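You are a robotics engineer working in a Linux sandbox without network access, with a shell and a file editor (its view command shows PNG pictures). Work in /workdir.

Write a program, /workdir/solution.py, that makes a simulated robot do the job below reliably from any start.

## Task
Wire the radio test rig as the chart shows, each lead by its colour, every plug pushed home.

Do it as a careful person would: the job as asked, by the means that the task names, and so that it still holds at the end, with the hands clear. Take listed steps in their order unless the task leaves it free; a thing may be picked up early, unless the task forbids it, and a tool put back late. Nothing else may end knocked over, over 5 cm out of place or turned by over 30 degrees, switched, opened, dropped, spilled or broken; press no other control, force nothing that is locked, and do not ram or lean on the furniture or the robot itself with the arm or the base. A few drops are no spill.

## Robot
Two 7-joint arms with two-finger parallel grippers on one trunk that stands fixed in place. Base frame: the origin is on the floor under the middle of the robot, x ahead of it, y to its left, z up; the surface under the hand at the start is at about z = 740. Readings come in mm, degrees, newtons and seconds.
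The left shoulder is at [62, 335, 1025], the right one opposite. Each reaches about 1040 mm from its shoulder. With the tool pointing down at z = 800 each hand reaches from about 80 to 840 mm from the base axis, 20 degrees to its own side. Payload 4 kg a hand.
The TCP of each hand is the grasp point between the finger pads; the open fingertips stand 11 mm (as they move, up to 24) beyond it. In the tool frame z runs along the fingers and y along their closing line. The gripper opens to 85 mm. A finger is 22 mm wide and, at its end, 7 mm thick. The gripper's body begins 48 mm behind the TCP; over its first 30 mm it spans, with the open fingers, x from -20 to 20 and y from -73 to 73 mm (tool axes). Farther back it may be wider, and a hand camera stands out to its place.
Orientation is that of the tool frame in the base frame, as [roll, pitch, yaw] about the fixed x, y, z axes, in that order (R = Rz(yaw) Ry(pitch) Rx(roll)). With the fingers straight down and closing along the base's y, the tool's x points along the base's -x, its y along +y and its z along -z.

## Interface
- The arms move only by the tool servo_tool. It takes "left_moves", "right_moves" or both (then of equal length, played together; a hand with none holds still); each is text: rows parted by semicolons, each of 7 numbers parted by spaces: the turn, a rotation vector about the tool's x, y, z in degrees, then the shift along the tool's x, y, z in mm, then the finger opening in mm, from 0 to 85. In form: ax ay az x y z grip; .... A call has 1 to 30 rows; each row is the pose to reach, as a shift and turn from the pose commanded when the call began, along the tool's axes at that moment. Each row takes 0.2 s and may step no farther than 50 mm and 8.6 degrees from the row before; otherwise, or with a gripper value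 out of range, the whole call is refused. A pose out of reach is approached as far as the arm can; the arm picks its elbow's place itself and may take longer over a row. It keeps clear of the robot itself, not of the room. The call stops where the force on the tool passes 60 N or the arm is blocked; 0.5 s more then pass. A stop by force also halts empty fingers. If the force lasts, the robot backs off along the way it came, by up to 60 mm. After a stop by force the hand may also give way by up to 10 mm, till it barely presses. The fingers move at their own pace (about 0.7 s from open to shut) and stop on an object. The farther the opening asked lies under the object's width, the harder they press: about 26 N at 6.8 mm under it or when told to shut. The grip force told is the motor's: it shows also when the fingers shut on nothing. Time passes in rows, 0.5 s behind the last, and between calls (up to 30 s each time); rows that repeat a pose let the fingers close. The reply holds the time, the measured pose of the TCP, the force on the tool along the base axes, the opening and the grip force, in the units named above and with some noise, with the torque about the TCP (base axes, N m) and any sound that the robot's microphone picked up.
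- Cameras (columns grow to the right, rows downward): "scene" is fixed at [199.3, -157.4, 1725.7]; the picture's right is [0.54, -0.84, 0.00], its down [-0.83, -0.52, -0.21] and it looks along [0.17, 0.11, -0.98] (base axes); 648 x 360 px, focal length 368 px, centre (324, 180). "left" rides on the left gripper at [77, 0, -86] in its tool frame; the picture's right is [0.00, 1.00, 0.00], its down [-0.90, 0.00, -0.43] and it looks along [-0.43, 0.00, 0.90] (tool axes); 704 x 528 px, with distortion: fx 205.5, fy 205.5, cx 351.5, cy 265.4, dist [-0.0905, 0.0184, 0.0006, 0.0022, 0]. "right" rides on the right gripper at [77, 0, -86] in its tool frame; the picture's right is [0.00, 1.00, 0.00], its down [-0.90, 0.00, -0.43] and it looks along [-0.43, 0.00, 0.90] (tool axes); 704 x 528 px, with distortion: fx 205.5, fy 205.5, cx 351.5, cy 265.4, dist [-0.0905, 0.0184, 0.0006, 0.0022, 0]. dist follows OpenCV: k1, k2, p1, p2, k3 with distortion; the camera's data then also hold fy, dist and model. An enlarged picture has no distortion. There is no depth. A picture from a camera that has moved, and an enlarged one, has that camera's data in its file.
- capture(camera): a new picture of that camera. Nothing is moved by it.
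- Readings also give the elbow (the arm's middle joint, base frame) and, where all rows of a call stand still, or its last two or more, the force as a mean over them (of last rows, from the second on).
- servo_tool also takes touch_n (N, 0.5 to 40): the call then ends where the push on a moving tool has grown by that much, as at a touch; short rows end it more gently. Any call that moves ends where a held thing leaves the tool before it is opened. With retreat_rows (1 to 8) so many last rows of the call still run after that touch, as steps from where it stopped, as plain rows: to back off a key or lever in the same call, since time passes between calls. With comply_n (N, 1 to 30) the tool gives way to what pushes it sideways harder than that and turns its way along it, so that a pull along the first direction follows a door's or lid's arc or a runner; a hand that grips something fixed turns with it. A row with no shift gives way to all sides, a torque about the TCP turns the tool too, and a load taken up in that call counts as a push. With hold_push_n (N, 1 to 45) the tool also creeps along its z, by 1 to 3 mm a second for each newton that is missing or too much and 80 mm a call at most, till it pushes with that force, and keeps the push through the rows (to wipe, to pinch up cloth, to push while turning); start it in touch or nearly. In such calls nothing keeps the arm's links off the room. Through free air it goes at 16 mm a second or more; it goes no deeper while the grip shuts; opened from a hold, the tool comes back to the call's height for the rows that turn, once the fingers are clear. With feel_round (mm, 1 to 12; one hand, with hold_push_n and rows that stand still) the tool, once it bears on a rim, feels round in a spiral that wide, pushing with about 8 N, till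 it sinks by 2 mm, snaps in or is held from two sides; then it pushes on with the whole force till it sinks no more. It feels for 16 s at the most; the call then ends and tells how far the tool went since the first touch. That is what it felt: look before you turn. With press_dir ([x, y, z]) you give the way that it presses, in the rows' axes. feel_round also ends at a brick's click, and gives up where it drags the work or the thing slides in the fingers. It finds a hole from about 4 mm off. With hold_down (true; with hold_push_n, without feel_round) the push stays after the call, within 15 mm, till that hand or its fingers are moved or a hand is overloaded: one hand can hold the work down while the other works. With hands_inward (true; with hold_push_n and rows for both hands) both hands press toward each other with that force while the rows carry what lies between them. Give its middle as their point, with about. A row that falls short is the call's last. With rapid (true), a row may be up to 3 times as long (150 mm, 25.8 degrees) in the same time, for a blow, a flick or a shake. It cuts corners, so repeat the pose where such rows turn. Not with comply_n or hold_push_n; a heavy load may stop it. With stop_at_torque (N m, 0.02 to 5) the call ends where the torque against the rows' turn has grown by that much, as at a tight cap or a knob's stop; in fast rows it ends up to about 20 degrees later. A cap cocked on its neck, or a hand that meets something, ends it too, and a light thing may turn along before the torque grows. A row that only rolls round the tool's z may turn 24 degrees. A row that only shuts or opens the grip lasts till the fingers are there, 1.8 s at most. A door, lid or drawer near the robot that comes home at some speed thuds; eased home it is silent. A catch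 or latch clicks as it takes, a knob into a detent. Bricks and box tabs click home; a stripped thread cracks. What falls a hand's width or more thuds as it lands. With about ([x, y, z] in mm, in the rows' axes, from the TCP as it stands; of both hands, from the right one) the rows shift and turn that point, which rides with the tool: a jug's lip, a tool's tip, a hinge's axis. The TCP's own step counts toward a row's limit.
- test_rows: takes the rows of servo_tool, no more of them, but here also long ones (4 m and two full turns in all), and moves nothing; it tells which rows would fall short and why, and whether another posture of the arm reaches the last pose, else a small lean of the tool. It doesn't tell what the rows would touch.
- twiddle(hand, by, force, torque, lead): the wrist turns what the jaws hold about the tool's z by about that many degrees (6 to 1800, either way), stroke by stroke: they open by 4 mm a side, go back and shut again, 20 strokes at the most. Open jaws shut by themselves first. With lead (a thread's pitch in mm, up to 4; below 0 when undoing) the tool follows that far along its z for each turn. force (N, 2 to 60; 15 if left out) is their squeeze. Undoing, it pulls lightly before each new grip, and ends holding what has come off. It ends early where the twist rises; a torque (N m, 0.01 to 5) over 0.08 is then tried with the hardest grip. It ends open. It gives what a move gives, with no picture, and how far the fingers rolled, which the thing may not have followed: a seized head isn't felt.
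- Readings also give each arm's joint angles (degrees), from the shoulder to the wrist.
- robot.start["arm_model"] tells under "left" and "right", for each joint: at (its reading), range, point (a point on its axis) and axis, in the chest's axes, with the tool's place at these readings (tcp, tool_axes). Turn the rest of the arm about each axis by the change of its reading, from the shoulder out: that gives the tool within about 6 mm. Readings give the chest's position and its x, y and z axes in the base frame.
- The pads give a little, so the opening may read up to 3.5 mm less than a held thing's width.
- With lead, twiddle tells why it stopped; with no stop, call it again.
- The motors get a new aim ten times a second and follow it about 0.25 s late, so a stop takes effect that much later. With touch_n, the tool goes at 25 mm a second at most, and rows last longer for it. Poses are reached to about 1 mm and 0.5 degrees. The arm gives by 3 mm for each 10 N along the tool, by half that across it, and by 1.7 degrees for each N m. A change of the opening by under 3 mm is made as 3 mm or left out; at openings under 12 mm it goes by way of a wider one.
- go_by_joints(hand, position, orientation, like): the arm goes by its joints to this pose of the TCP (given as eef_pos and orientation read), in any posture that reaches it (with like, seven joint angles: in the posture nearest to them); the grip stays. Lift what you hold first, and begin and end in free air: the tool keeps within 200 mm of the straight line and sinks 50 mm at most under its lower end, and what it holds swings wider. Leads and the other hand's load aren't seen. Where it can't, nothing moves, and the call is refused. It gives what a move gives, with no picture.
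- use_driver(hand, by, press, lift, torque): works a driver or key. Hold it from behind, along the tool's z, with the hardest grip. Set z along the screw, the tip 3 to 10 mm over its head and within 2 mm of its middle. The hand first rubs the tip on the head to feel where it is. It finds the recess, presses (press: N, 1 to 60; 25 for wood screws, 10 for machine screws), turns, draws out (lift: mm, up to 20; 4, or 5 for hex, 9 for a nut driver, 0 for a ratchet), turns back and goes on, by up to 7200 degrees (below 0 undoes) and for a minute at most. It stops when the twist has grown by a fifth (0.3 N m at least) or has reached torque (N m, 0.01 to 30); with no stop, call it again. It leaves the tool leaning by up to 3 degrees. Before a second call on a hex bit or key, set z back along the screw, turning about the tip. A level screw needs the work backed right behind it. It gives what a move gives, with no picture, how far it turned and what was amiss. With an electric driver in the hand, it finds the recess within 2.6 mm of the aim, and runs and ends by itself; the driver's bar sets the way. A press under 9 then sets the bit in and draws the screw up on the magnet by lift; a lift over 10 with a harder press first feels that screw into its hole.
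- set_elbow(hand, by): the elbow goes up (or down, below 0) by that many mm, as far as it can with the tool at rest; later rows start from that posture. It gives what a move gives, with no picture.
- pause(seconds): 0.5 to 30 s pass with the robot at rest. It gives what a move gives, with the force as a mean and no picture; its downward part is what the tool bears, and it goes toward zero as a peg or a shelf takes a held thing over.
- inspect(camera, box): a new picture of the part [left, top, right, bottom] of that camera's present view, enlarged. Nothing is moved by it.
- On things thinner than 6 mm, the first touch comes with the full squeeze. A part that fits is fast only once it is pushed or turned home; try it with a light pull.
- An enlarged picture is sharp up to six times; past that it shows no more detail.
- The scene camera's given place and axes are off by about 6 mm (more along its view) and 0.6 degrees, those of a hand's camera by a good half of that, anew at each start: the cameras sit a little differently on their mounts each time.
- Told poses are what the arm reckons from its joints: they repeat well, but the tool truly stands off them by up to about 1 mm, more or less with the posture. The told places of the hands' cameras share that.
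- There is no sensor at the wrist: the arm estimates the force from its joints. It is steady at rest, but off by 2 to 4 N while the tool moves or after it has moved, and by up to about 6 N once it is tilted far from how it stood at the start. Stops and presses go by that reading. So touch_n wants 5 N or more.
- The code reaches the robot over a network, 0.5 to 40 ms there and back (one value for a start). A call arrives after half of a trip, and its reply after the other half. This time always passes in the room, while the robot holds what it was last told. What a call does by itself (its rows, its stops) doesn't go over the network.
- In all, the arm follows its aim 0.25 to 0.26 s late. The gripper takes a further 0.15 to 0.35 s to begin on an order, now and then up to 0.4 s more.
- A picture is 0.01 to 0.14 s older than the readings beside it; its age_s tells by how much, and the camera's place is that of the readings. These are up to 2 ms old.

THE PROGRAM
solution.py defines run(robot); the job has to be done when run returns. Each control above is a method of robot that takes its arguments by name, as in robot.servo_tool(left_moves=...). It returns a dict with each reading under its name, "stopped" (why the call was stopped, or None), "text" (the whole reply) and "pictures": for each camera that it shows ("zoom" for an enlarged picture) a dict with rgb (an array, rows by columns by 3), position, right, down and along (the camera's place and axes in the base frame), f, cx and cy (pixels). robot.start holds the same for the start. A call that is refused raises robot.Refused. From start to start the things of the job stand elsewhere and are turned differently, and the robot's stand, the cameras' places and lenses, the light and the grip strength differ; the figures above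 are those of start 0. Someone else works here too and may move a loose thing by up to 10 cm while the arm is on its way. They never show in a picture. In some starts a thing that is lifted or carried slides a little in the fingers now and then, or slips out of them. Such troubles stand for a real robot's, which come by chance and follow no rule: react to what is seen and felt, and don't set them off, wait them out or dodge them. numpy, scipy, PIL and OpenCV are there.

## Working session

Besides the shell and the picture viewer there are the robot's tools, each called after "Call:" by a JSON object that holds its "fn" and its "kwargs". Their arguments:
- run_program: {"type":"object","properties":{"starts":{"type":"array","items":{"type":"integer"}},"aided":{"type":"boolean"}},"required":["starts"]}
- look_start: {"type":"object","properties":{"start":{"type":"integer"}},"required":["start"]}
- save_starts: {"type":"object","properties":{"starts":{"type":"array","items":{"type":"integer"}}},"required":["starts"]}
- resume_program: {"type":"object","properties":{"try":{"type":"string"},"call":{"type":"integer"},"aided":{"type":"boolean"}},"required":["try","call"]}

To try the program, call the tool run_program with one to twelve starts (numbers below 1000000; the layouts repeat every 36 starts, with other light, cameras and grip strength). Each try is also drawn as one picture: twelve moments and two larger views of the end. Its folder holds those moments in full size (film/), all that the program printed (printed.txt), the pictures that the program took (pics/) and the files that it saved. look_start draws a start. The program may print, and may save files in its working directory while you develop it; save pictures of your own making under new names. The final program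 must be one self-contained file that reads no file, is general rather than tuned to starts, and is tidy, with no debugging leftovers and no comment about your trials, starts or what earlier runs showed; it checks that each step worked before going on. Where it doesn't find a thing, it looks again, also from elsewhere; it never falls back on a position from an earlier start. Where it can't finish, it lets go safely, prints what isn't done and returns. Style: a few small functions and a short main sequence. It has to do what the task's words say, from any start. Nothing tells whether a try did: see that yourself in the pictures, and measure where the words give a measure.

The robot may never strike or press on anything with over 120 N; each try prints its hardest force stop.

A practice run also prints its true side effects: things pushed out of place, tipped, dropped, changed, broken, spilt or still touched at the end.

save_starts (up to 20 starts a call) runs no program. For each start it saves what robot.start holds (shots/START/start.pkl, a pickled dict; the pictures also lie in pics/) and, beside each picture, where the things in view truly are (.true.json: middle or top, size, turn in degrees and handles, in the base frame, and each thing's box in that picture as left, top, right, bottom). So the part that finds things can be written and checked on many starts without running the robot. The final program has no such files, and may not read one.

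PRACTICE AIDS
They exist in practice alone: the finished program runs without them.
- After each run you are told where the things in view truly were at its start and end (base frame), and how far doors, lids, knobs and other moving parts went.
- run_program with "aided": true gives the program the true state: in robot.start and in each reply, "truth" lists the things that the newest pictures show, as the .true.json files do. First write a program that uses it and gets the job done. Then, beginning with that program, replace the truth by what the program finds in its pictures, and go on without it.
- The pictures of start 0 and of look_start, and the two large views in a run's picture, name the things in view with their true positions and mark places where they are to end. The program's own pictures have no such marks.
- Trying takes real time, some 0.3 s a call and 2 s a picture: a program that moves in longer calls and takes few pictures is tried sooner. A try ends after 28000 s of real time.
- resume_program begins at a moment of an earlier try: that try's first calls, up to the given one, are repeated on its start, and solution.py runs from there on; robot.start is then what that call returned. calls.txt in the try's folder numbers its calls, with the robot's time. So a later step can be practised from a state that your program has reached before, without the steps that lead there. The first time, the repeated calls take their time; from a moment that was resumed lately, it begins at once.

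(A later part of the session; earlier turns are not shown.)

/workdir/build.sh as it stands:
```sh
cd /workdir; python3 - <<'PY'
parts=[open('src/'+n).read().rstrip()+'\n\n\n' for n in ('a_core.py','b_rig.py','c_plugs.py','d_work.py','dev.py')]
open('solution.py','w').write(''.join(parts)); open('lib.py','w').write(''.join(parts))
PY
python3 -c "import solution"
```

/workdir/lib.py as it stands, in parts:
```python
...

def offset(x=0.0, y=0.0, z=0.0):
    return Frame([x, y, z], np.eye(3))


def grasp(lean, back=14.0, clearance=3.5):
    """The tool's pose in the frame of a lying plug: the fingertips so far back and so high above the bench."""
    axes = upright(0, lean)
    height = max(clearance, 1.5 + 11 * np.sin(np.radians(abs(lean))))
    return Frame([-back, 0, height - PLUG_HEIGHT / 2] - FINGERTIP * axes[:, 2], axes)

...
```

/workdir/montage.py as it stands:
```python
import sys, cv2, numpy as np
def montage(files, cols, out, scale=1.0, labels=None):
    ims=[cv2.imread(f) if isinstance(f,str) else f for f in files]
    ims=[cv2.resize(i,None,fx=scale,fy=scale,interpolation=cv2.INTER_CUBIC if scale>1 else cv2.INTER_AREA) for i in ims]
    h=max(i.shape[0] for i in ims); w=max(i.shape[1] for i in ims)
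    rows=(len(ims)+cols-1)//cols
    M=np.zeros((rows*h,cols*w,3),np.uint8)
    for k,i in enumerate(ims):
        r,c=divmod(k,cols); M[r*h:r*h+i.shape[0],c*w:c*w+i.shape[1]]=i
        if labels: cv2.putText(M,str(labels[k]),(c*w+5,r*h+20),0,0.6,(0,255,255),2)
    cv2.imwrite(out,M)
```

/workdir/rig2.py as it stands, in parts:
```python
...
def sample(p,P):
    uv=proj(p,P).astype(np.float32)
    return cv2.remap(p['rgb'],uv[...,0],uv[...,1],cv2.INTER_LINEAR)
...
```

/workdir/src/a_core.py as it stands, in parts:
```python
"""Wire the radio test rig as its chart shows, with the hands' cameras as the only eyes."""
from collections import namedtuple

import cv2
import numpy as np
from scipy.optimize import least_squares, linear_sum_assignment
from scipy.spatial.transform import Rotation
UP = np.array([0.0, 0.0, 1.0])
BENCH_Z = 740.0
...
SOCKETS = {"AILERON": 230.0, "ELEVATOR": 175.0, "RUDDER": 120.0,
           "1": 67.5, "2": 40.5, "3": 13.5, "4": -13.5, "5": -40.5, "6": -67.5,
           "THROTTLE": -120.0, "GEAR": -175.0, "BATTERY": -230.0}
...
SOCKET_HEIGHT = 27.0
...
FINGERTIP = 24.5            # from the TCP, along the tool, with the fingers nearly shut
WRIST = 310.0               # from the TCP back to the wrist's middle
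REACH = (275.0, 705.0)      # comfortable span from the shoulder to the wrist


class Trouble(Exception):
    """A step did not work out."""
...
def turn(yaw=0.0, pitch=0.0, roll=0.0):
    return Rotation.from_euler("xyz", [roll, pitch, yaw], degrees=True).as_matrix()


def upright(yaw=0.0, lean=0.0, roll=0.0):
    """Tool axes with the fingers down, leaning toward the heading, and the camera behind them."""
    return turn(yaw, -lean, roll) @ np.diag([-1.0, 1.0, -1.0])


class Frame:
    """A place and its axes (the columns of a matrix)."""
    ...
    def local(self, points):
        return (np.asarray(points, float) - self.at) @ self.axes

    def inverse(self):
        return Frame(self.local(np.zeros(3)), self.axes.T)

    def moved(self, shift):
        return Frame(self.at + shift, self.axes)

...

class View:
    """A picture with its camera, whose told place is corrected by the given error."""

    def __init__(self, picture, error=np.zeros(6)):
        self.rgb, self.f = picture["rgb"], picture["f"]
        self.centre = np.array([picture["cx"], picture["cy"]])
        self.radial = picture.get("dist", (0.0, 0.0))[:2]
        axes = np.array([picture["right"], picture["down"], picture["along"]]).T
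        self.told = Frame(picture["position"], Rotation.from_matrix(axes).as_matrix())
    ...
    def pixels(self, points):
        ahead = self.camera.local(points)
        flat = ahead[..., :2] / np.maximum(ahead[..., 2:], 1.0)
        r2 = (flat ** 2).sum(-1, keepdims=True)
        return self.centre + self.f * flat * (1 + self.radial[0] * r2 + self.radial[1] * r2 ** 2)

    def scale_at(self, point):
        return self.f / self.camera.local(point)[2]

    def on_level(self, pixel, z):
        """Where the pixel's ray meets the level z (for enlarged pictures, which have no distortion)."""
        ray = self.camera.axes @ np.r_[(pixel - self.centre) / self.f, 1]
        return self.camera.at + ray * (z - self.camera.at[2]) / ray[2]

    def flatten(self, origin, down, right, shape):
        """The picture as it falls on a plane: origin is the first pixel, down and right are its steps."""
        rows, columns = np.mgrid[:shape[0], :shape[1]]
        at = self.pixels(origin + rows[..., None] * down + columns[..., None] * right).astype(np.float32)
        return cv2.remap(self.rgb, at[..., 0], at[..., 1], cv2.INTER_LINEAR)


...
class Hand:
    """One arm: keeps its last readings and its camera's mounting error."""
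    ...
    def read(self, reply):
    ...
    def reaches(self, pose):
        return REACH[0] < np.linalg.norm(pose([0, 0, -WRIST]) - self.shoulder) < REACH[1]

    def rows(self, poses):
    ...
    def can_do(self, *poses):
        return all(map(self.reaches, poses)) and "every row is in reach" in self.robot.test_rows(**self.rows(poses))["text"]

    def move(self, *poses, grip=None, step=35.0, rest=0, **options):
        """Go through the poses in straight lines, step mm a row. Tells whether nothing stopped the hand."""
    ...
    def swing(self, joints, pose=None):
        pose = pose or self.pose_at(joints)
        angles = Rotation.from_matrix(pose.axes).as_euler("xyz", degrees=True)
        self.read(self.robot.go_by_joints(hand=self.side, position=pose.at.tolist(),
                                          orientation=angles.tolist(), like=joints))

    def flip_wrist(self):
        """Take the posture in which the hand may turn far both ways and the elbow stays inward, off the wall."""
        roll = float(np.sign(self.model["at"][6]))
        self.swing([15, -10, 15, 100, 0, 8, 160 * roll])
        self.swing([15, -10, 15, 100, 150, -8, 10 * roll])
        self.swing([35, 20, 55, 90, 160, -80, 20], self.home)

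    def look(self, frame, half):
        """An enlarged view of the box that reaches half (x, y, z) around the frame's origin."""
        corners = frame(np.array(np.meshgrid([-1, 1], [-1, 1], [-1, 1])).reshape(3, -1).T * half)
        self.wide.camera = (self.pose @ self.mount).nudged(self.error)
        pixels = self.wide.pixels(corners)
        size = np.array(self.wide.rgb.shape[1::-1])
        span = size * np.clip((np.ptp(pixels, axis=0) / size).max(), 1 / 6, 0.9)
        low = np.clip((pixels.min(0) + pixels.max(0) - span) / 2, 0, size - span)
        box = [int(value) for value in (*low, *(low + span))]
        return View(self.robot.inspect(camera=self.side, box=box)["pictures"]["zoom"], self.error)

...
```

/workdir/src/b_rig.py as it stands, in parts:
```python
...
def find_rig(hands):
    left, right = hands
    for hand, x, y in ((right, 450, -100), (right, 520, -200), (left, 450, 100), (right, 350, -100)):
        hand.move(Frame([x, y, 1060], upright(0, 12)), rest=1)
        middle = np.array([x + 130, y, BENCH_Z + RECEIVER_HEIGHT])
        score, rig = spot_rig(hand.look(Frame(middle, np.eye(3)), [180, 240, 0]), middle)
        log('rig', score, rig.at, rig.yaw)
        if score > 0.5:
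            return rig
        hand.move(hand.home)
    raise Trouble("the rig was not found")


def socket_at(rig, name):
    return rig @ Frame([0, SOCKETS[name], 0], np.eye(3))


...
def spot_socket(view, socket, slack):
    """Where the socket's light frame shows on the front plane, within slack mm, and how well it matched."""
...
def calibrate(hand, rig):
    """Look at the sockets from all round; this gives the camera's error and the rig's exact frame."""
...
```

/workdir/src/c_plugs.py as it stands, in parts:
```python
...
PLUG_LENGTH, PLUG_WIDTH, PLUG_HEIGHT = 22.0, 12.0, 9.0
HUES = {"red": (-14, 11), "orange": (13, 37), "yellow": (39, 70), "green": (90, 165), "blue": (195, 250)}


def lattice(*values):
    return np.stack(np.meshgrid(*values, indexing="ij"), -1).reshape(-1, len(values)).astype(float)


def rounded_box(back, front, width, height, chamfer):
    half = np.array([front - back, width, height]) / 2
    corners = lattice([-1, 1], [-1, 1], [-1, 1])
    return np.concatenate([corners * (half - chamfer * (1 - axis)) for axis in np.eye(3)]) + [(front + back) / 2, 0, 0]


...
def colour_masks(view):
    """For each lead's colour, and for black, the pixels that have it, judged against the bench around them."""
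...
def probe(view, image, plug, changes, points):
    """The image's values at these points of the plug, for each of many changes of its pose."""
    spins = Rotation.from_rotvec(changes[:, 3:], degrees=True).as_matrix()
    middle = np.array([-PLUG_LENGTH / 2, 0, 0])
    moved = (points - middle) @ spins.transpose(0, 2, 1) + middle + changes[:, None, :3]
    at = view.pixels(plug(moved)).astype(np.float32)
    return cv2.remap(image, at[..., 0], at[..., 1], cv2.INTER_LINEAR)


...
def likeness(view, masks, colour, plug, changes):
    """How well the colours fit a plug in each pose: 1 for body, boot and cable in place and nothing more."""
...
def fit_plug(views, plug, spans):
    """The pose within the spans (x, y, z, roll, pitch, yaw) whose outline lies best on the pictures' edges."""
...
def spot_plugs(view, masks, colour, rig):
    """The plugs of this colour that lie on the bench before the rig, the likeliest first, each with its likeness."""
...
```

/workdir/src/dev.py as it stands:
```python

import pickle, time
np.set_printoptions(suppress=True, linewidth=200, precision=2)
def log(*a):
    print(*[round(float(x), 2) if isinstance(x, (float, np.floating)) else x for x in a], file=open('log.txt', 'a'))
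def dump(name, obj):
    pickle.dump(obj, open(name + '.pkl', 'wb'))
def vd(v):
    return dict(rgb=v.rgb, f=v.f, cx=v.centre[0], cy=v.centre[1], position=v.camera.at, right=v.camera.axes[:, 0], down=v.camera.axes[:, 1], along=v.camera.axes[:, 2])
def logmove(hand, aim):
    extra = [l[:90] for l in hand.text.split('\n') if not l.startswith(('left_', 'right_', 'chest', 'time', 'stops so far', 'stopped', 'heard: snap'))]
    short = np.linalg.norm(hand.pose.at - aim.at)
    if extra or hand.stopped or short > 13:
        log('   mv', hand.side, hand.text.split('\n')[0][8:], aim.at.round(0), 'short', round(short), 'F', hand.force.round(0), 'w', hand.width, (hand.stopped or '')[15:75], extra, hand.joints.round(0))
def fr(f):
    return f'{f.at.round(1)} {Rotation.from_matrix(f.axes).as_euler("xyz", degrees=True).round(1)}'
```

```bash
cd /workdir && cp -r src src_v1 && python3 - <<'E'
import re
s=open('src/a_core.py').read()
s=s.replace('''from collections import namedtuple
''','''from collections import Counter, namedtuple
''').replace("from scipy.optimize import least_squares, linear_sum_assignment","from scipy.optimize import least_squares")
s=s.replace('''REACH = (275.0, 705.0)      # comfortable span from the shoulder to the wrist
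''','''UPPER_ARM, FOREARM = 421.0, 314.0
REACH = (275.0, 705.0)      # comfortable span from the shoulder to the wrist
# Postures in which the hands may turn far both ways, with both elbows to the left, off the wall.
POSTURES = {"left": [-15, 10, -30, 95, -168, -80, -20], "right": [35, 20, 55, 90, 160, -80, 20]}
''')
s=s.replace('''class View:''','''def offset(x=0.0, y=0.0, z=0.0):
    return Frame([x, y, z], np.eye(3))


def lattice(*values):
    return np.stack(np.meshgrid(*values, indexing="ij"), -1).reshape(-1, len(values)).astype(float)


class View:''')
s=s.replace('''    def flatten(self, origin, down, right, shape):
        """The picture as it falls on a plane: origin is the first pixel, down and right are its steps."""
        rows, columns = np.mgrid[:shape[0], :shape[1]]
        at = self.pixels(origin + rows[..., None] * down + columns[..., None] * right).astype(np.float32)
        return cv2.remap(self.rgb, at[..., 0], at[..., 1], cv2.INTER_LINEAR)
''','''    def sample(self, image, points):
        """The values of an image of this view at a table of points."""
        at = self.pixels(points).astype(np.float32)
        return cv2.remap(image, at[..., 0], at[..., 1], cv2.INTER_LINEAR)

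    def flatten(self, origin, down, right, shape):
        """The picture as it falls on a plane: origin is the first pixel, down and right are its steps."""
        rows, columns = np.mgrid[:shape[0], :shape[1]]
        return self.sample(self.rgb, origin + rows[..., None] * down + columns[..., None] * right)
''')
s=s.replace('''        return REACH[0] < np.linalg.norm(pose([0, 0, -WRIST]) - self.shoulder) < REACH[1]
''','''        """Whether the arm has this pose with its elbow bent and its wrist not straight."""
        arm = pose([0, 0, -WRIST]) - self.shoulder
        span = np.linalg.norm(arm)
        if not REACH[0] < span < REACH[1]:
            return False
        forearm_dip = np.arccos((span ** 2 + FOREARM ** 2 - UPPER_ARM ** 2) / (2 * span * FOREARM)) - np.arcsin(arm[2] / span)
        tool_dip = np.arctan2(-pose.axes[2, 2], pose.axes[:2, 2] @ arm[:2] / np.linalg.norm(arm[:2]))
        return np.degrees(tool_dip - forearm_dip) > 12
''')
a=s.index("    def flip_wrist"); b=s.index("    def look(")
s=s[:a]+'''    def flip_wrist(self):
        """Go from the starting posture to the working one, by way of a straight wrist."""
        roll, way = float(np.sign(self.model["at"][6])), -self.sign
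        self.swing([15, -10, 15, 100, 0, 8, 160 * roll])
        self.swing([15, -10, 15, 100, 150 * way, -8, 10 * way * roll])
        self.swing(POSTURES[self.side], self.home)

    def park(self):
        self.move(self.pose.moved(max(0.0, BENCH_Z + 150 - self.pose.at[2]) * UP), self.home, step=45)
        if np.abs(self.joints - POSTURES[self.side]).max() > 35:
            log('   reposture', self.side, self.joints.round(0))
            self.swing(POSTURES[self.side], self.home)

'''+s[b:]
s=s.replace("corners = frame(np.array(np.meshgrid([-1, 1], [-1, 1], [-1, 1])).reshape(3, -1).T * half)","corners = frame(lattice([-1, 1], [-1, 1], [-1, 1]) * half)")
open('src/a_core.py','w').write(s)

s=open('src/c_plugs.py').read()
a=s.index("def lattice"); b=s.index("def rounded_box")
s=s[:a]+s[b:]
s=s.replace('''    at = view.pixels(plug(moved)).astype(np.float32)
    return cv2.remap(image, at[..., 0], at[..., 1], cv2.INTER_LINEAR)
''','''    return view.sample(image, plug(moved))
''')
s+='''

def trace_cable(view, masks, colour, plug):
    """The plug's cable up to the lead's middle, as points 5 mm apart; it may pass under other things."""
    gain = np.maximum(masks[colour], 0.5 * sum(masks.values()).clip(0, 1))
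    gain = cv2.GaussianBlur(gain, (0, 0), view.scale_at(plug.at))
    bends = np.radians(np.arange(-28, 29, 4))
    paths = view.on_level(view.pixels(plug([-30, 0, 0])), BENCH_Z + CABLE / 2)[None, None]
    headings, scores = np.radians([plug.yaw + 180]), np.zeros(1)
    for _ in range(30):
        parent, bend = np.repeat(np.arange(len(paths)), len(bends)), np.tile(bends, len(paths))
        headings = headings[parent] + bend
        steps = np.c_[np.cos(headings), np.sin(headings), 0 * headings][:, None] * np.array([[2.5], [5.0]])
        ahead = paths[parent, -1:] + steps
        scores = scores[parent] + view.sample(gain, ahead).mean(1) - 1.5 * bend ** 2
        order = np.argsort(-scores)
        _, distinct = np.unique(np.c_[ahead[:, 1, :2], 10 * headings].round()[order], axis=0, return_index=True)
        best = order[np.sort(distinct)[:150]]
        paths, headings, scores = np.concatenate([paths[parent], ahead[:, 1:]], 1)[best], headings[best], scores[best]
    return paths[0]


def lying_over(view, masks, colour, plug, cable):
    """The colours of the leads that lie across the plug or its cable."""
    line = np.concatenate([plug(lattice(np.arange(-30, 9), [0], [2])), *np.linspace(cable[:-1], cable[1:], 5, False)])
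    return {other for other in COLOURS if other != colour and view.sample(masks[other], line[None]).sum() > 1.8}


def clutter(view, masks, frame, inner, outer):
    """The share of the bench that isn't bare where two fingers would land, from inner to outer mm to each side."""
    side = np.arange(inner, outer)
    spots = frame(lattice(np.arange(-12, 13), np.r_[-side, side], [0]))
    return view.sample(sum(masks.values()).clip(0, 1), spots[None]).mean()
'''
s=s.replace('''"green": (90, 165), "blue": (195, 250)}
''','''"green": (90, 165), "blue": (195, 250)}
COLOURS = (*HUES, "white")
CABLE = 3.0
''')
open('src/c_plugs.py','w').write(s)
s=open('src/b_rig.py').read()
s=s.replace("        hand.move(hand.home)\n","        hand.park()\n")
open('src/b_rig.py','w').write(s)
s=open('src/dev.py').read()
s=s.replace("'stopped', 'heard: snap'))]","'stopped', 'heard: snap')) and 'joints allow a turn' not in l]")
s+='''SEQ = [0]
def logsurvey(view, plugs):
    SEQ[0] += 1
    d = vd(view); rgb = d.pop('rgb')
    cv2.imwrite(f'sv{SEQ[0]:02d}.jpg', rgb[..., ::-1], [cv2.IMWRITE_JPEG_QUALITY, 97])
    dump(f'sv{SEQ[0]:02d}', dict(view=d, plugs=[(p.colour, p.frame.at, p.frame.axes, p.cable, p.under, p.crowded) for p in plugs]))
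    log('survey', SEQ[0])
'''
open('src/dev.py','w').write(s)
E
cat > src/d_work.py <<'E'
# ---------------------------------------------------------------- surveying the bench

CHART = {"1": "yellow", "2": "blue", "3": "white", "4": "green", "5": "red", "6": "orange",
         "ELEVATOR": "yellow", "AILERON": "blue", "THROTTLE": "white", "RUDDER": "green", "BATTERY": "red", "GEAR": "orange"}
LOOP_DEPTH = 160.0          # how far a plugged-in lead reaches out from the rig
Plug = namedtuple("Plug", "colour frame cable under crowded")


def overview(hand):
    """The bench before the rig as one picture that looks straight down, pieced together from four enlarged ones."""
    rig, scale = hand.rig, 2.0
    poses = [rig @ Frame([-130, aside * hand.sign, 240], upright()) for aside in (0, 60, 120, 180, 240)]
    hand.move(next(filter(hand.reaches, poses), poses[-1]), grip=85, rest=2)
    tiles = [hand.look(rig @ offset(x, y, -SOCKET_HEIGHT), [100, 190, 0]) for x in (-65, -245) for y in (-175, 175)]
    corner, down, right = rig([30, 360, -SOCKET_HEIGHT]), -rig.axes[:, 0], -rig.axes[:, 1]
    rgb = np.max([tile.flatten(corner, down / scale, right / scale, (740, 1440)) for tile in tiles], axis=0)
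    eye = tiles[0].camera.at
    f, cx, cy = scale * (eye - corner) @ np.c_[UP, right, down]
    return View(dict(rgb=rgb, f=f, cx=cx, cy=cy, position=eye, right=right, down=down, along=-UP))


def middle_of(frame):
    return frame([-PLUG_LENGTH / 2, 0, 0])


def loose_plugs(view, masks, todo, rig):
    plugs = []
    for colour, wanted in Counter(CHART[name] for name in todo).items():
        found = []
        for score, frame in spot_plugs(view, masks, colour, rig):
            if score > 0.7 and len(found) < wanted and all(np.linalg.norm(middle_of(frame) - middle_of(other)) > 9 for other in found):
                frame, fit = fit_plug([view], frame, [4, 4, 0, 0, 0, 12])
                if fit > 0.42:
                    found.append(frame)
                    cable = trace_cable(view, masks, colour, frame)
                    crowded = clutter(view, masks, frame @ offset(-14), 10, 19)
                    plugs.append(Plug(colour, frame, cable, lying_over(view, masks, colour, frame, cable), crowded))
                log('  seen', colour, score, fit, rig.local(frame.at)[:2].round(0), round(frame.yaw), *((plugs[-1].under or '', plugs[-1].crowded) if fit > 0.42 else ()))
    logsurvey(view, plugs)
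    return plugs


# ---------------------------------------------------------------- choosing what to do next

def loop_of(colour, rig):
    """The corners of the ground that this lead will cover once it is plugged in."""
    low, high = sorted(SOCKETS[name] for name in CHART if CHART[name] == colour)
    middle = (low + high) / 2
    return rig([[20, low - 20, 0], [-90, low - 20, 0], [-LOOP_DEPTH, middle - 45, 0],
                [-LOOP_DEPTH, middle + 45, 0], [-90, high + 20, 0], [20, high + 20, 0]])


def plugs_within(points, plugs):
    hull = cv2.convexHull(np.float32(points[:, :2]))
    return [plug for plug in plugs if any(cv2.pointPolygonTest(hull, tuple(plug.frame([x, 0, 0])[:2]), False) > 0 for x in (8, -28))]


def next_job(plugs, todo, rig, failures):
    """A plug and its socket: begun leads first, then those that lie on top and will bury or sweep the fewest others."""
    def cost(plug, name):
        mates = [other for other in plugs if other.colour == plug.colour]
        others = [other for other in plugs if other.colour != plug.colour]
        loop = loop_of(plug.colour, rig)
        begun = sum(CHART[other] == plug.colour for other in todo) == 1
        pinned = any(other.colour in mate.under for mate in mates for other in others)
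        swept = plugs_within(np.concatenate([loop] + [mate.cable for mate in mates]), others)
        return (-2000 * begun + 600 * pinned + 100 * len(plugs_within(loop, others)) + 100 * len(swept)
                + 200 * (plug.crowded > 0.1) + 0.3 * np.linalg.norm(plug.frame.at - socket_at(rig, name).at) + 150 * failures[name])
    return min(((plug, name) for plug in plugs for name in todo if CHART[name] == plug.colour), key=lambda job: cost(*job))


def in_the_way(plug, plugs, todo, rig):
    """The plugs that should be drawn back from the rig before this one is plugged in."""
    anchored = {CHART[name] for name in CHART if name not in todo}
    caught = [mate for mate in plugs if mate.colour == plug.colour and mate.under & anchored]
    buried = plugs_within(loop_of(plug.colour, rig), [other for other in plugs if other.colour != plug.colour])
    return caught + sorted(buried, key=lambda other: len(other.under)) + [plug] * bool(plug.crowded > 0.1)


# ---------------------------------------------------------------- handling plugs

HOVER = 50.0                # how far above the bench a plug is carried
STANDOFF = 20.0             # how far before its socket a plug is lined up


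def grasp(lean, back=14.0, clearance=3.5):
    """The tool's pose in the frame of a lying plug: the fingertips so far back and so high above the bench."""
    axes = upright(0, lean)
    height = max(clearance, 1.5 + 11 * np.sin(np.radians(abs(lean))))
    return Frame([-back, 0, height - PLUG_HEIGHT / 2] - FINGERTIP * axes[:, 2], axes)


def go(hand, *poses, **options):
    if not hand.move(*poses, **options):
        raise Trouble(f"the {hand.side} hand did not get to its place")


def take_over(hands, hand):
    """Make this hand the first of the two, the one at work, and park the other."""
    if hands[0] is not hand:
        hands[0].park()
        hands.reverse()
    return hand


def tug(hands, view, masks, plug):
    """Draw a plug back from the rig by its own cable."""
    rig, cable = hands[0].rig, plug.cable
    spots = {k: Frame(cable[k], turn(np.degrees(np.arctan2(*(cable[k - 2] - cable[k + 2])[1::-1])))) for k in range(6, 25)}
    bare = {k: clutter(view, masks, spot, 4, 17) for k, spot in spots.items()}
    for k in sorted(spots, key=lambda k: bare[k] + abs(k - 18) / 400 + (rig.local(cable[k])[0] < -255))[:4]:
        way = rig.local(cable[k]) - rig.local(plug.frame.at)
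        way = rig.axes @ [-1, np.clip(way[1] / max(-way[0], 1), -0.4, 0.4), 0]
        pull = way * max(rig.local(plug.frame([8, 0, 0]))[0] + LOOP_DEPTH + 15, 45)
        for lean in (0, -10, -20):
            axes = spots[k].axes @ upright(0, lean)
            start = Frame(cable[k] + (11 * np.sin(np.radians(-lean)) - CABLE / 2 - 0.5) * UP - FINGERTIP * axes[:, 2], axes)
            for hand in list(hands):
                if hand.can_do(start.moved(HOVER * UP), start, start.moved(pull), start.moved(pull + HOVER * UP)):
                    log('TUG', plug.colour, hand.side, k, bare[k], lean, rig.local(cable[k]).round(0), pull.round(0), hand.text.split('\n')[0])
                    take_over(hands, hand)
                    go(hand, start.moved(HOVER * UP), start.moved(12 * UP), grip=14, rest=1)
                    hand.move(start, step=3, touch_n=8)
                    log('  down', hand.pose.at - start.at, hand.force)
                    if hand.pose.at[2] > start.at[2] + 3:
                        raise Trouble("the fingers met something beside the cable")
                    hand.move(grip=0, rest=1)
                    log('  shut', hand.width, hand.force)
                    hand.move(start.moved(15 * UP), start.moved(pull + 15 * UP), start.moved(pull + 4 * UP), step=12)
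                    log('  pulled', hand.width, hand.force)
                    return let_go(hand)
    raise Trouble(f"no hand reaches the {plug.colour} cable")


def find_way(hands, plug, name):
    """A hand and a lean with which both the plug and its socket are in reach."""
    for lean in (8, 14, 2, 20, -4, 26):
        for hand in hands:
            take, put = plug.frame @ grasp(lean), socket_at(hand.rig, name) @ offset(15) @ grasp(lean)
            if hand.can_do(take.moved(HOVER * UP), take, take.moved(HOVER * UP), put.moved(30 * UP), put):
                return hand, lean
    raise Trouble(f"no hand reaches from the {plug.colour} plug to {name}")


def look_closely(hand, plug, lean):
    go(hand, (plug.frame @ grasp(lean)).moved(HOVER * UP), grip=20, rest=2)
    view = hand.look(plug.frame @ offset(-11), [35, 35, 5])
    frame, fit = fit_plug([view], plug.frame, [6, 6, 0, 0, 0, 12])
    like = likeness(view, colour_masks(view), plug.colour, frame, np.zeros((1, 6)))[0]
    log('  close', fit, like, fr(plug.frame.inverse() @ frame))
    if fit < 0.4 or like < 0.45:
        raise Trouble(f"the {plug.colour} plug is no longer where it lay")
    return frame


def pick(hand, frame, lean):
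    """Take the plug and lift it. Gives its pose in the tool's frame."""
    pose = frame @ grasp(lean)
    go(hand, pose.moved(16 * UP), rest=1)
    if not hand.move(pose, step=5, touch_n=8):
        raise Trouble("the fingers met something beside the plug")
    hand.move(grip=0, rest=1)
    log('  grip', hand.width, hand.force, hand.pose.at - pose.at)
    if abs(hand.width - PLUG_WIDTH) > 1.5:
        raise Trouble("the fingers did not close on the plug alone")
    held = see_held(hand, grasp(lean).inverse())[0]
    go(hand, pose.moved(HOVER * UP), step=15)
    return held


def see_held(hand, held):
    """Where the plug now sits in the fingers, and the view that showed it."""
    view = hand.look(hand.pose @ held, [25, 25, 5])
    tool = view.told @ hand.mount.inverse()
    frame, fit = fit_plug([view], tool @ held, [6, 2, 0, 0, 15, 0])
    log('  held', fit, fr((tool @ held).inverse() @ frame), 'w', hand.width)
    if fit < 0.35:
        raise Trouble("the plug has slipped")
    return tool.inverse() @ frame, view


def insert(hand, held, name):
    socket = socket_at(hand.rig, name)
    ready = socket @ offset(-STANDOFF) @ held.inverse()
    go(hand, ready.moved(25 * UP), step=20)
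    go(hand, ready, step=10, rest=2)
    if hand.width < PLUG_WIDTH - 2:
        raise Trouble("the plug has slipped out")
    held, view = see_held(hand, held)
    spot, score = spot_socket(view, socket, 3)
    log('  socket', score, socket.local(spot), 'short', socket.local(hand.pose.at) - socket.local(ready.at), hand.force)
    if score > 0.6:
        socket = socket @ offset(y=socket.local(spot)[1])
    home = socket @ held.inverse()
    along = socket.axes[:, 0]
    go(hand, home.moved(-12 * along), step=5, rest=1)
    hand.move(home.moved(10 * along), home, step=2.5, touch_n=22)
    snapped = "snap" in hand.text
    log('  push', snapped, socket.local((hand.pose @ held).at), hand.force)
    if not snapped:
        see_held(hand, held)
        hand.move(home.moved(-40 * along), home.moved(-100 * along - 20 * UP), step=10)
        raise Trouble("the plug did not go home")
    let_go(hand)
    view = hand.look(socket, [30, 30, 5])
    frame, fit = fit_plug([view], socket, [6, 2, 0, 0, 0, 0])
    log('  seated', fit, socket.local(frame.at))


def let_go(hand):
    hand.move(grip=17)
    hand.move(hand.pose.moved(max(0, BENCH_Z + 100 - hand.pose.at[2]) * UP), step=15, rest=1)


def wire_up(hands):
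    todo, failures, tugs = set(CHART), Counter(), Counter()
    for _ in range(36):
        if not todo:
            break
        try:
            view = overview(hands[0])
            masks, rig = colour_masks(view), hands[0].rig
            plugs = loose_plugs(view, masks, todo, rig)
            if not plugs:
                log('no plugs')
                break
            plug, name = next_job(plugs, todo, rig, failures)
            blockers = [other for other in in_the_way(plug, plugs, todo, rig) if tugs[other.colour] < 4]
            log('JOB', plug.colour, name, [b.colour for b in blockers])
            if blockers:
                tugs[blockers[0].colour] += 1
                tug(hands, view, masks, blockers[0])
                continue
            failures[name] += 1
            hand, lean = find_way(hands, plug, name)
            log('PLAN', plug.colour, name, hand.side, lean, hands[0].text.split('\n')[0])
            take_over(hands, hand)
            insert(hand, pick(hand, look_closely(hand, plug, lean), lean), name)
            todo.remove(name)
        except Trouble as trouble:
            log('TROUBLE', trouble)
            let_go(hands[0])
    loose_plugs(overview(hands[0]), masks, [], rig)
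    return todo


def run(robot):
    hands = [Hand(robot, "left"), Hand(robot, "right")]
    for hand in hands:
        hand.flip_wrist()
    rig = find_rig(hands)
    for hand in hands[::-1]:
        take_over(hands, hand)
        hand.rig = rig = calibrate(hand, rig)
    print("not done:", wire_up(hands))
    for hand in hands:
        hand.park()
E
sh build.sh; grep -n "left, right = hands" -A3 src/b_rig.py
```

```text
26:    left, right = hands
27-    for hand, x, y in ((right, 450, -100), (right, 520, -200), (left, 450, 100), (right, 350, -100)):
28-        hand.move(Frame([x, y, 1060], upright(0, 12)), rest=1)
29-        middle = np.array([x + 130, y, BENCH_Z + RECEIVER_HEIGHT])
```

Call:
{"fn": "run_program", "kwargs": {"starts": [0,5,13,21,64,11]}}

```text
start 0: the program ran to its end; ended at 490 s after 374 calls; force stops 0; side effects: none; picture: runs/016_start0/film.png
truly, at the start (base frame, mm): yellow lead middle [389.0, -154.0, 742.0]; yellow plug middle [479.0, -112.0, 744.0], turned -77.0 degrees; yellow plug middle [489.0, -153.0, 744.0], turned -77.0 degrees; blue lead middle [341.0, 141.0, 742.0]; blue plug middle [440.0, 156.0, 744.0], turned -94.0 degrees; blue plug middle [438.0, 114.0, 744.0], turned -94.0 degrees; white lead middle [328.0, -333.0, 742.0]; white plug middle [424.0, -304.0, 744.0], turned -85.0 degrees; white plug middle [428.0, -346.0, 744.0], turned -85.0 degrees; green lead middle [331.0, -77.0, 742.0]; green plug middle [425.0, -51.0, 744.0], turned -80.0 degrees; green plug middle [432.0, -93.0, 744.0], turned -80.0 degrees; red lead middle [261.0, -80.0, 742.0]; red plug middle [360.0, -64.0, 744.0], turned -93.0 degrees; red plug middle [358.0, -106.0, 744.0], turned -93.0 degrees; orange lead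 middle [319.0, -182.0, 743.0]
truly, at the end (base frame, mm): yellow lead middle [404.0, 47.0, 761.0]; yellow plug middle [477.0, -31.0, 748.0], turned 63.0 degrees; yellow plug middle [508.0, 75.0, 767.0], turned -90.0 degrees; blue lead middle [440.0, 35.0, 753.0]; blue plug middle [508.0, -59.0, 767.0], turned -90.0 degrees; blue plug middle [508.0, 130.0, 767.0], turned -90.0 degrees; white lead middle [427.0, -154.0, 754.0]; white plug middle [508.0, -220.0, 767.0], turned -90.0 degrees; white plug middle [508.0, -86.0, 767.0], turned -90.0 degrees; green lead middle [377.0, -175.0, 747.0]; green plug middle [372.0, -77.0, 744.0], turned -1.0 degrees; green plug middle [413.0, -81.0, 745.0], turned -18.0 degrees; red lead middle [434.0, -234.0, 762.0]; red plug middle [508.0, -330.0, 767.0], turned -90.0 degrees; red plug middle [508.0, -140.0, 767.0], turned -90.0 degrees; orange lead middle [414.0, -224.0, 752.0]
not done: {'RUDDER', '4'}

start 5: the program ran to its end; ended at 757 s after 479 calls; force stops 2, the hardest at 75 N; side effects: none; picture: runs/016_start5/film.png
truly, at the start (base frame, mm): yellow lead middle [364.0, -83.0, 742.0]; yellow plug middle [465.0, -80.0, 744.0], turned -100.0 degrees; yellow plug middle [456.0, -121.0, 744.0], turned -100.0 degrees; blue lead middle [298.0, 149.0, 742.0]; blue plug middle [384.0, 201.0, 744.0], turned -71.0 degrees; blue plug middle [397.0, 161.0, 744.0], turned -71.0 degrees; white lead middle [314.0, -273.0, 742.0]; white plug middle [413.0, -256.0, 744.0], turned -92.0 degrees; white plug middle [411.0, -298.0, 744.0], turned -92.0 degrees; green lead middle [349.0, -38.0, 743.0]; green plug middle [432.0, 19.0, 744.0], turned -67.0 degrees; green plug middle [446.0, -20.0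, 744.0], turned -68.0 degrees; red lead middle [343.0, 60.0, 742.0]; red plug middle [430.0, 110.0, 744.0], turned -72.0 degrees; red plug middle [443.0, 70.0, 744.0], turned -72.0 degrees; orange lead middle [395.0, -186.0, 742.0]
truly, at the end (base frame, mm): yellow lead middle [427.0, 80.0, 756.0]; yellow plug middle [508.0, 18.0, 767.0], turned -90.0 degrees; yellow plug middle [508.0, 125.0, 767.0], turned -90.0 degrees; blue lead middle [446.0, 85.0, 755.0]; blue plug middle [508.0, -9.0, 767.0], turned -90.0 degrees; blue plug middle [508.0, 180.0, 767.0], turned -90.0 degrees; white lead middle [428.0, -103.0, 754.0]; white plug middle [508.0, -170.0, 767.0], turned -90.0 degrees; white plug middle [508.0, -36.0, 767.0], turned -90.0 degrees; green lead middle [360.0, -20.0, 742.0]; green plug middle [457.0, 25.0, 744.0], turned -73.0 degrees; green plug middle [453.0, -18.0, 744.0], turned -67.0 degrees; red lead middle [440.0, -188.0, 763.0]; red plug middle [508.0, -280.0, 767.0], turned -90.0 degrees; red plug middle [508.0, -90.0, 767.0], turned -90.0 degrees; orange lead middle [426.0, -175.0, 751.0]
not done: {'4', 'RUDDER'}

start 13: the program ran to its end; ended at 778 s after 540 calls; force stops 0; side effects: red lead is still touched; picture: runs/016_start13/film.png
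truly, at the start (base frame, mm): yellow lead middle [380.0, -70.0, 742.0]; yellow plug middle [479.0, -81.0, 744.0], turned -108.0 degrees; yellow plug middle [466.0, -121.0, 744.0], turned -108.0 degrees; blue lead middle [343.0, 134.0, 742.0]; blue plug middle [426.0, 192.0, 744.0], turned -66.0 degrees; blue plug middle [439.0, 154.0, 744.0], turned -68.0 degrees; white lead middle [260.0, -222.0, 742.0]; white plug middle [352.0, -182.0, 744.0], turned -79.0 degrees; white plug middle [360.0, -224.0, 744.0], turned -79.0 degrees; green lead middle [393.0, 5.0, 742.0]; green plug middle [492.0, 18.0, 744.0], turned -94.0 degrees; green plug middle [489.0, -23.0, 744.0], turned -94.0 degrees; red lead middle [308.0, 61.0, 742.0]; red plug middle [402.0, 90.0, 744.0], turned -76.0 degrees; red plug middle [405.0, 76.0, 744.0], turned -75.0 degrees; orange lead middle [350.0, -163.0, 743.0]
truly, at the end (base frame, mm): yellow lead middle [427.0, 71.0, 757.0]; yellow plug middle [508.0, 18.0, 767.0], turned -90.0 degrees; yellow plug middle [508.0, 125.0, 767.0], turned -90.0 degrees; blue lead middle [441.0, 85.0, 756.0]; blue plug middle [508.0, -9.0, 767.0], turned -90.0 degrees; blue plug middle [508.0, 180.0, 767.0], turned -90.0 degrees; white lead middle [332.0, -95.0, 748.0]; white plug middle [407.0, -201.0, 746.0], turned -111.0 degrees; white plug middle [401.0, -6.0, 745.0], turned -54.0 degrees; green lead middle [416.0, 2.0, 752.0]; green plug middle [508.0, 70.0, 767.0], turned -90.0 degrees; green plug middle [508.0, -64.0, 767.0], turned -90.0 degrees; red lead middle [220.0, 35.0, 742.0]; red plug middle [300.0, 67.0, 744.0], turned -81.0 degrees; red plug middle [324.0, 62.0, 744.0], turned -71.0 degrees; orange lead middle [280.0, -19.0, 752.0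]
not done: {'GEAR', '5', 'BATTERY'}

start 21: the program ran to its end; ended at 624 s after 589 calls; force stops 0; side effects: none; picture: runs/016_start21/film.png
truly, at the start (base frame, mm): yellow lead middle [385.0, -82.0, 742.0]; yellow plug middle [486.0, -77.0, 744.0], turned -103.0 degrees; yellow plug middle [477.0, -118.0, 744.0], turned -103.0 degrees; blue lead middle [382.0, 182.0, 742.0]; blue plug middle [477.0, 215.0, 744.0], turned -83.0 degrees; blue plug middle [482.0, 174.0, 744.0], turned -83.0 degrees; white lead middle [242.0, -167.0, 741.0]; white plug middle [337.0, -136.0, 744.0], turned -84.0 degrees; white plug middle [341.0, -177.0, 745.0], turned -84.0 degrees; green lead middle [392.0, -21.0, 742.0]; green plug middle [489.0, 4.0, 744.0], turned -88.0 degrees; green plug middle [490.0, -38.0, 744.0], turned -88.0 degrees; red lead middle [321.0, 112.0, 742.0]; red plug middle [415.0, 77.0, 744.0], turned -123.0 degrees; red plug middle [392.0, 41.0, 744.0], turned -123.0 degrees; orange lead middle [333.0, -159.0, 742.0]
truly, at the end (base frame, mm): yellow lead middle [414.0, 72.0, 753.0]; yellow plug middle [508.0, 125.0, 767.0], turned -90.0 degrees; yellow plug middle [508.0, 17.0, 767.0], turned -90.0 degrees; blue lead middle [439.0, 86.0, 756.0]; blue plug middle [508.0, -10.0, 767.0], turned -90.0 degrees; blue plug middle [508.0, 180.0, 767.0], turned -90.0 degrees; white lead middle [431.0, -101.0, 755.0]; white plug middle [508.0, -170.0, 767.0], turned -90.0 degrees; white plug middle [508.0, -37.0, 767.0], turned -90.0 degrees; green lead middle [416.0, 5.0, 752.0]; green plug middle [508.0, 70.0, 767.0], turned -90.0 degrees; green plug middle [508.0, -64.0, 767.0], turned -90.0 degrees; red lead middle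 [376.0, -30.0, 749.0]; red plug middle [356.0, 116.0, 744.0], turned -8.0 degrees; red plug middle [508.0, -91.0, 767.0], turned -90.0 degrees; orange lead middle [387.0, -150.0, 748.0]
not done: {'GEAR', 'BATTERY'}

start 64: the program ran to its end; ended at 578 s after 468 calls; force stops 0; side effects: red lead is still touched; orange lead is still touched; picture: runs/016_start64/film.png
truly, at the start (base frame, mm): yellow lead middle [301.0, -171.0, 742.0]; yellow plug middle [400.0, -158.0, 744.0], turned -94.0 degrees; yellow plug middle [396.0, -199.0, 744.0], turned -94.0 degrees; blue lead middle [309.0, 99.0, 742.0]; blue plug middle [408.0, 112.0, 744.0], turned -95.0 degrees; blue plug middle [405.0, 70.0, 744.0], turned -95.0 degrees; white lead middle [337.0, -410.0, 742.0]; white plug middle [433.0, -384.0, 744.0], turned -87.0 degrees; white plug middle [436.0, -426.0, 744.0], turned -87.0 degrees; green lead middle [275.0, -111.0, 743.0]; green plug middle [371.0, -81.0, 744.0], turned -85.0 degrees; green plug middle [374.0, -123.0, 744.0], turned -84.0 degrees; red lead middle [331.0, -86.0, 742.0]; red plug middle [426.0, -54.0, 744.0], turned -83.0 degrees; red plug middle [431.0, -95.0, 744.0], turned -83.0 degrees; orange lead middle [321.0, -284.0, 742.0]
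truly, at the end (base frame, mm): yellow lead middle [368.0, -48.0, 756.0]; yellow plug middle [458.0, 25.0, 767.0], turned -90.0 degrees; yellow plug middle [458.0, -83.0, 767.0], turned -90.0 degrees; blue lead middle [389.0, -14.0, 755.0]; blue plug middle [458.0, -109.0, 767.0], turned -90.0 degrees; blue plug middle [458.0, 80.0, 767.0], turned -90.0 degrees; white lead middle [337.0, -410.0, 742.0]; white plug middle [433.0, -384.0, 744.0], turned -87.0 degrees; white plug middle [436.0, -426.0, 744.0], turned -87.0 degrees; green lead middle [275.0, -98.0, 742.0]; green plug middle [372.0, -67.0, 744.0], turned -94.0 degrees; green plug middle [375.0, -122.0, 744.0], turned -94.0 degrees; red lead middle [212.0, -91.0, 742.0]; red plug middle [281.0, -65.0, 744.0], turned -88.0 degrees; red plug middle [328.0, -73.0, 744.0], turned -83.0 degrees; orange lead middle [227.0, -224.0, 742.0]
not done: {'4', 'BATTERY', '3', 'THROTTLE', 'RUDDER', 'GEAR', '5'}

start 11: the program ran to its end; ended at 749 s after 587 calls; force stops 0; side effects: yellow lead b is still touched; blue lead is still touched; picture: runs/016_start11/film.png
truly, at the start (base frame, mm): yellow lead middle [254.0, -99.0, 742.0]; yellow plug middle [349.0, -66.0, 744.0], turned -83.0 degrees; yellow plug middle [354.0, -108.0, 745.0], turned -83.0 degrees; blue lead middle [241.0, 139.0, 742.0]; blue plug middle [338.0, 163.0, 744.0], turned -88.0 degrees; blue plug middle [339.0, 121.0, 744.0], turned -88.0 degrees; white lead middle [234.0, -226.0, 742.0]; white plug middle [334.0, -226.0, 744.0], turned -102.0 degrees; white plug middle [326.0, -267.0, 744.0], turned -102.0 degrees; green lead middle [329.0, 12.0, 742.0]; green plug middle [429.0, 20.0, 744.0], turned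 -97.0 degrees; green plug middle [424.0, -22.0, 744.0], turned -97.0 degrees; red lead middle [309.0, 117.0, 742.0]; red plug middle [409.0, 111.0, 744.0], turned -106.0 degrees; red plug middle [398.0, 70.0, 744.0], turned -106.0 degrees; orange lead middle [303.0, -140.0, 742.0]
truly, at the end (base frame, mm): yellow lead middle [315.0, -64.0, 752.0]; yellow plug middle [458.0, 18.0, 767.0], turned -90.0 degrees; yellow plug middle [169.0, -88.0, 724.0], turned 15.0 degrees; blue lead middle [219.0, 158.0, 742.0]; blue plug middle [319.0, 166.0, 744.0], turned -115.0 degrees; blue plug middle [284.0, 58.0, 744.0], turned -136.0 degrees; white lead middle [380.0, -102.0, 754.0]; white plug middle [458.0, -170.0, 767.0], turned -90.0 degrees; white plug middle [458.0, -37.0, 767.0], turned -90.0 degrees; green lead middle [366.0, 2.0, 751.0]; green plug middle [458.0, 70.0, 767.0], turned -90.0 degrees; green plug middle [458.0, -63.0, 767.0], turned -91.0 degrees; red lead middle [337.0, 9.0, 751.0]; red plug middle [458.0, -90.0, 767.0], turned -90.0 degrees; red plug middle [195.0, 58.0, 744.0], turned 114.0 degrees; orange lead middle [377.0, -136.0, 757.0]
not done: {'ELEVATOR', '2', 'BATTERY', 'AILERON'}
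```

```bash
cd /workdir && cat > sv2.py <<'E'
import glob,pickle,cv2,sys,numpy as np
from lib import View,Frame
from montage import montage
COL=dict(red=(0,0,255),orange=(0,140,255),yellow=(0,255,255),green=(0,200,0),blue=(255,80,0),white=(255,255,255))
def load(run,k):
    d=pickle.load(open(f'runs/{run}/sv{k:02d}.pkl','rb'))
    v=View(dict(d['view'],rgb=cv2.imread(f'runs/{run}/sv{k:02d}.jpg')[...,::-1].copy()))
    return v,d['plugs']
def draw(run,k,marks=True):
    v,plugs=load(run,k); im=(255*(v.rgb[...,::-1]/255.)**0.75).astype('uint8').copy()
    if marks:
      for p in plugs:
        c,at,axes,cable,under,crowded=p[:6]
        for q in v.pixels(cable[::2]): cv2.circle(im,tuple(int(x) for x in q),2,(0,0,0),-1)
        q=v.pixels(Frame(at,axes)([14,0,0])).astype(int)
        cv2.circle(im,tuple(map(int,q)),5,(255,0,255),-1)
        if under: cv2.putText(im,''.join(u[0] for u in under),tuple(map(int,q+[6,0])),0,1,(255,0,255),2)
    return im
if __name__=='__main__':
    run=sys.argv[1]; ks=eval('['+sys.argv[2]+']'); cols=int(sys.argv[3]) if len(sys.argv)>3 else 3
    ims=[draw(run,k)[:,40:-40] for k in ks]
    montage(ims,cols,'v/a.png',min(1,1800/cols/1360),labels=[str(k) for k in ks])
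E
f() { grep -E "^(survey|JOB|TUG|PLAN|TROUBLE|no plugs|   mv|   repos)" runs/$1/log.txt | cut -c1-${2:-150}; }; f 016_start0 170 | tr '\n' '|' | sed 's/|survey/\nS/g'; grep -E "down|shut|pulled" runs/016_start0/log.txt | head -9; python3 sv2.py 016_start0 "*range(1,13)"
```

```text
   mv left 71.1 [ 463. -256.  856.] short 51 F [-1. -2. -0.] w 85.1  ['left hand out of reach, approached as far as the arm can: row 4 (row 4: the arm would meet'] [  45.
S 1|JOB blue AILERON []|PLAN blue AILERON left 8 time_s: 76.5
S 2|JOB blue 2 []|PLAN blue 2 left 8 time_s: 107.4
S 3|JOB orange 6 ['yellow']|TUG yellow left 13 0.0 0 [-110.  -73.  -26.] [-164.  -38.    0.] time_s: 138.2
S 4|JOB orange 6 []|PLAN orange 6 left 8 time_s: 159.5
S 5|JOB orange GEAR ['yellow']|TUG yellow left 11 0.0 0 [-244.  -92.  -26.] [-45.  -5.   0.] time_s: 186.8
S 6|JOB orange GEAR []|PLAN orange GEAR right 2 time_s: 204.3|   reposture left [ -52.   13.  -65.   99. -168.  -75.  -15.]
S 7|JOB yellow 1 []|PLAN yellow 1 right 2 time_s: 237.5
S 8|JOB yellow ELEVATOR ['yellow']|TUG yellow right 18 0.0 0 [-195.  -47.  -24.] [-45.  18.   0.] time_s: 264.8|   mv right 279.2 [ 275. -129.  768.] short 0 F [1. 0. 0.] w 2.1  ['heard: pop'] [ 75.  38.  45. 136. 118. -30. -90.]
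S 9|JOB yellow ELEVATOR ['yellow']|TROUBLE no hand reaches the yellow cable
S 10|JOB yellow ELEVATOR []|PLAN yellow ELEVATOR right 2 time_s: 294.3
S 11|JOB white THROTTLE ['red']|TUG red right 14 0.06 -10 [-250.   -3.  -24.] [-45.   2.   0.] time_s: 323.0
S 12|JOB white THROTTLE []|PLAN white THROTTLE right 2 time_s: 339.1
S 13|JOB white 3 []|PLAN white 3 right 8 time_s: 365.3
S 14|JOB red 5 ['red']|TUG red right 15 0.05 0 [-253.   46.  -24.] [-45.   5.   0.] time_s: 392.8|   mv right 399.2 [262. -54. 764.] short 3 F [ 1. -0.  3.] w 13.7 5 (right hand): the force on the tool changed by as much as  [] [ 75.  37.  29. 127. 139. -26. -27.]
S 15|JOB red 5 ['red']|TUG red right 10 0.02 0 [-227.   44.  -24.] [-45.   6.   0.] time_s: 407.6
S 16|JOB red 5 ['red']|TUG red right 7 0.03 0 [-252.   47.  -24.] [-45.  13.   0.] time_s: 422.1|   mv right 430.1 [218. -41. 768.] short 47 F [ 1.  0. -0.] w 3.2 2 (right hand): the held thing left the tool; the commanded  [] [ 78.  36.  34. 127. 138. -29. -24.]
S 17|JOB red 5 []|PLAN red 5 right 8 time_s: 435.3
S 18|JOB red BATTERY []|PLAN red BATTERY right 8 time_s: 459.6
S 19|no plugs
S 20|  down [-0.17  0.06  3.  ] [-1.1 -0.7  4.4]
  shut 0.0 [-0.7 -2.4  2.6]
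  pulled 0.0 [-0.6  0.5  1.2]
  down [ 0.01 -0.42  0.2 ] [-1.3 -1.3  1.2]
  shut 2.1 [-1.2 -1.2  1.2]
  pulled 2.1 [-1.1 -1.8  0.9]
  down [0.46 0.4  0.5 ] [0.6 0.8 3.1]
  shut 2.1 [1.3 0.9 0.2]
  pulled 2.1 [1.  0.1 0. ]
```

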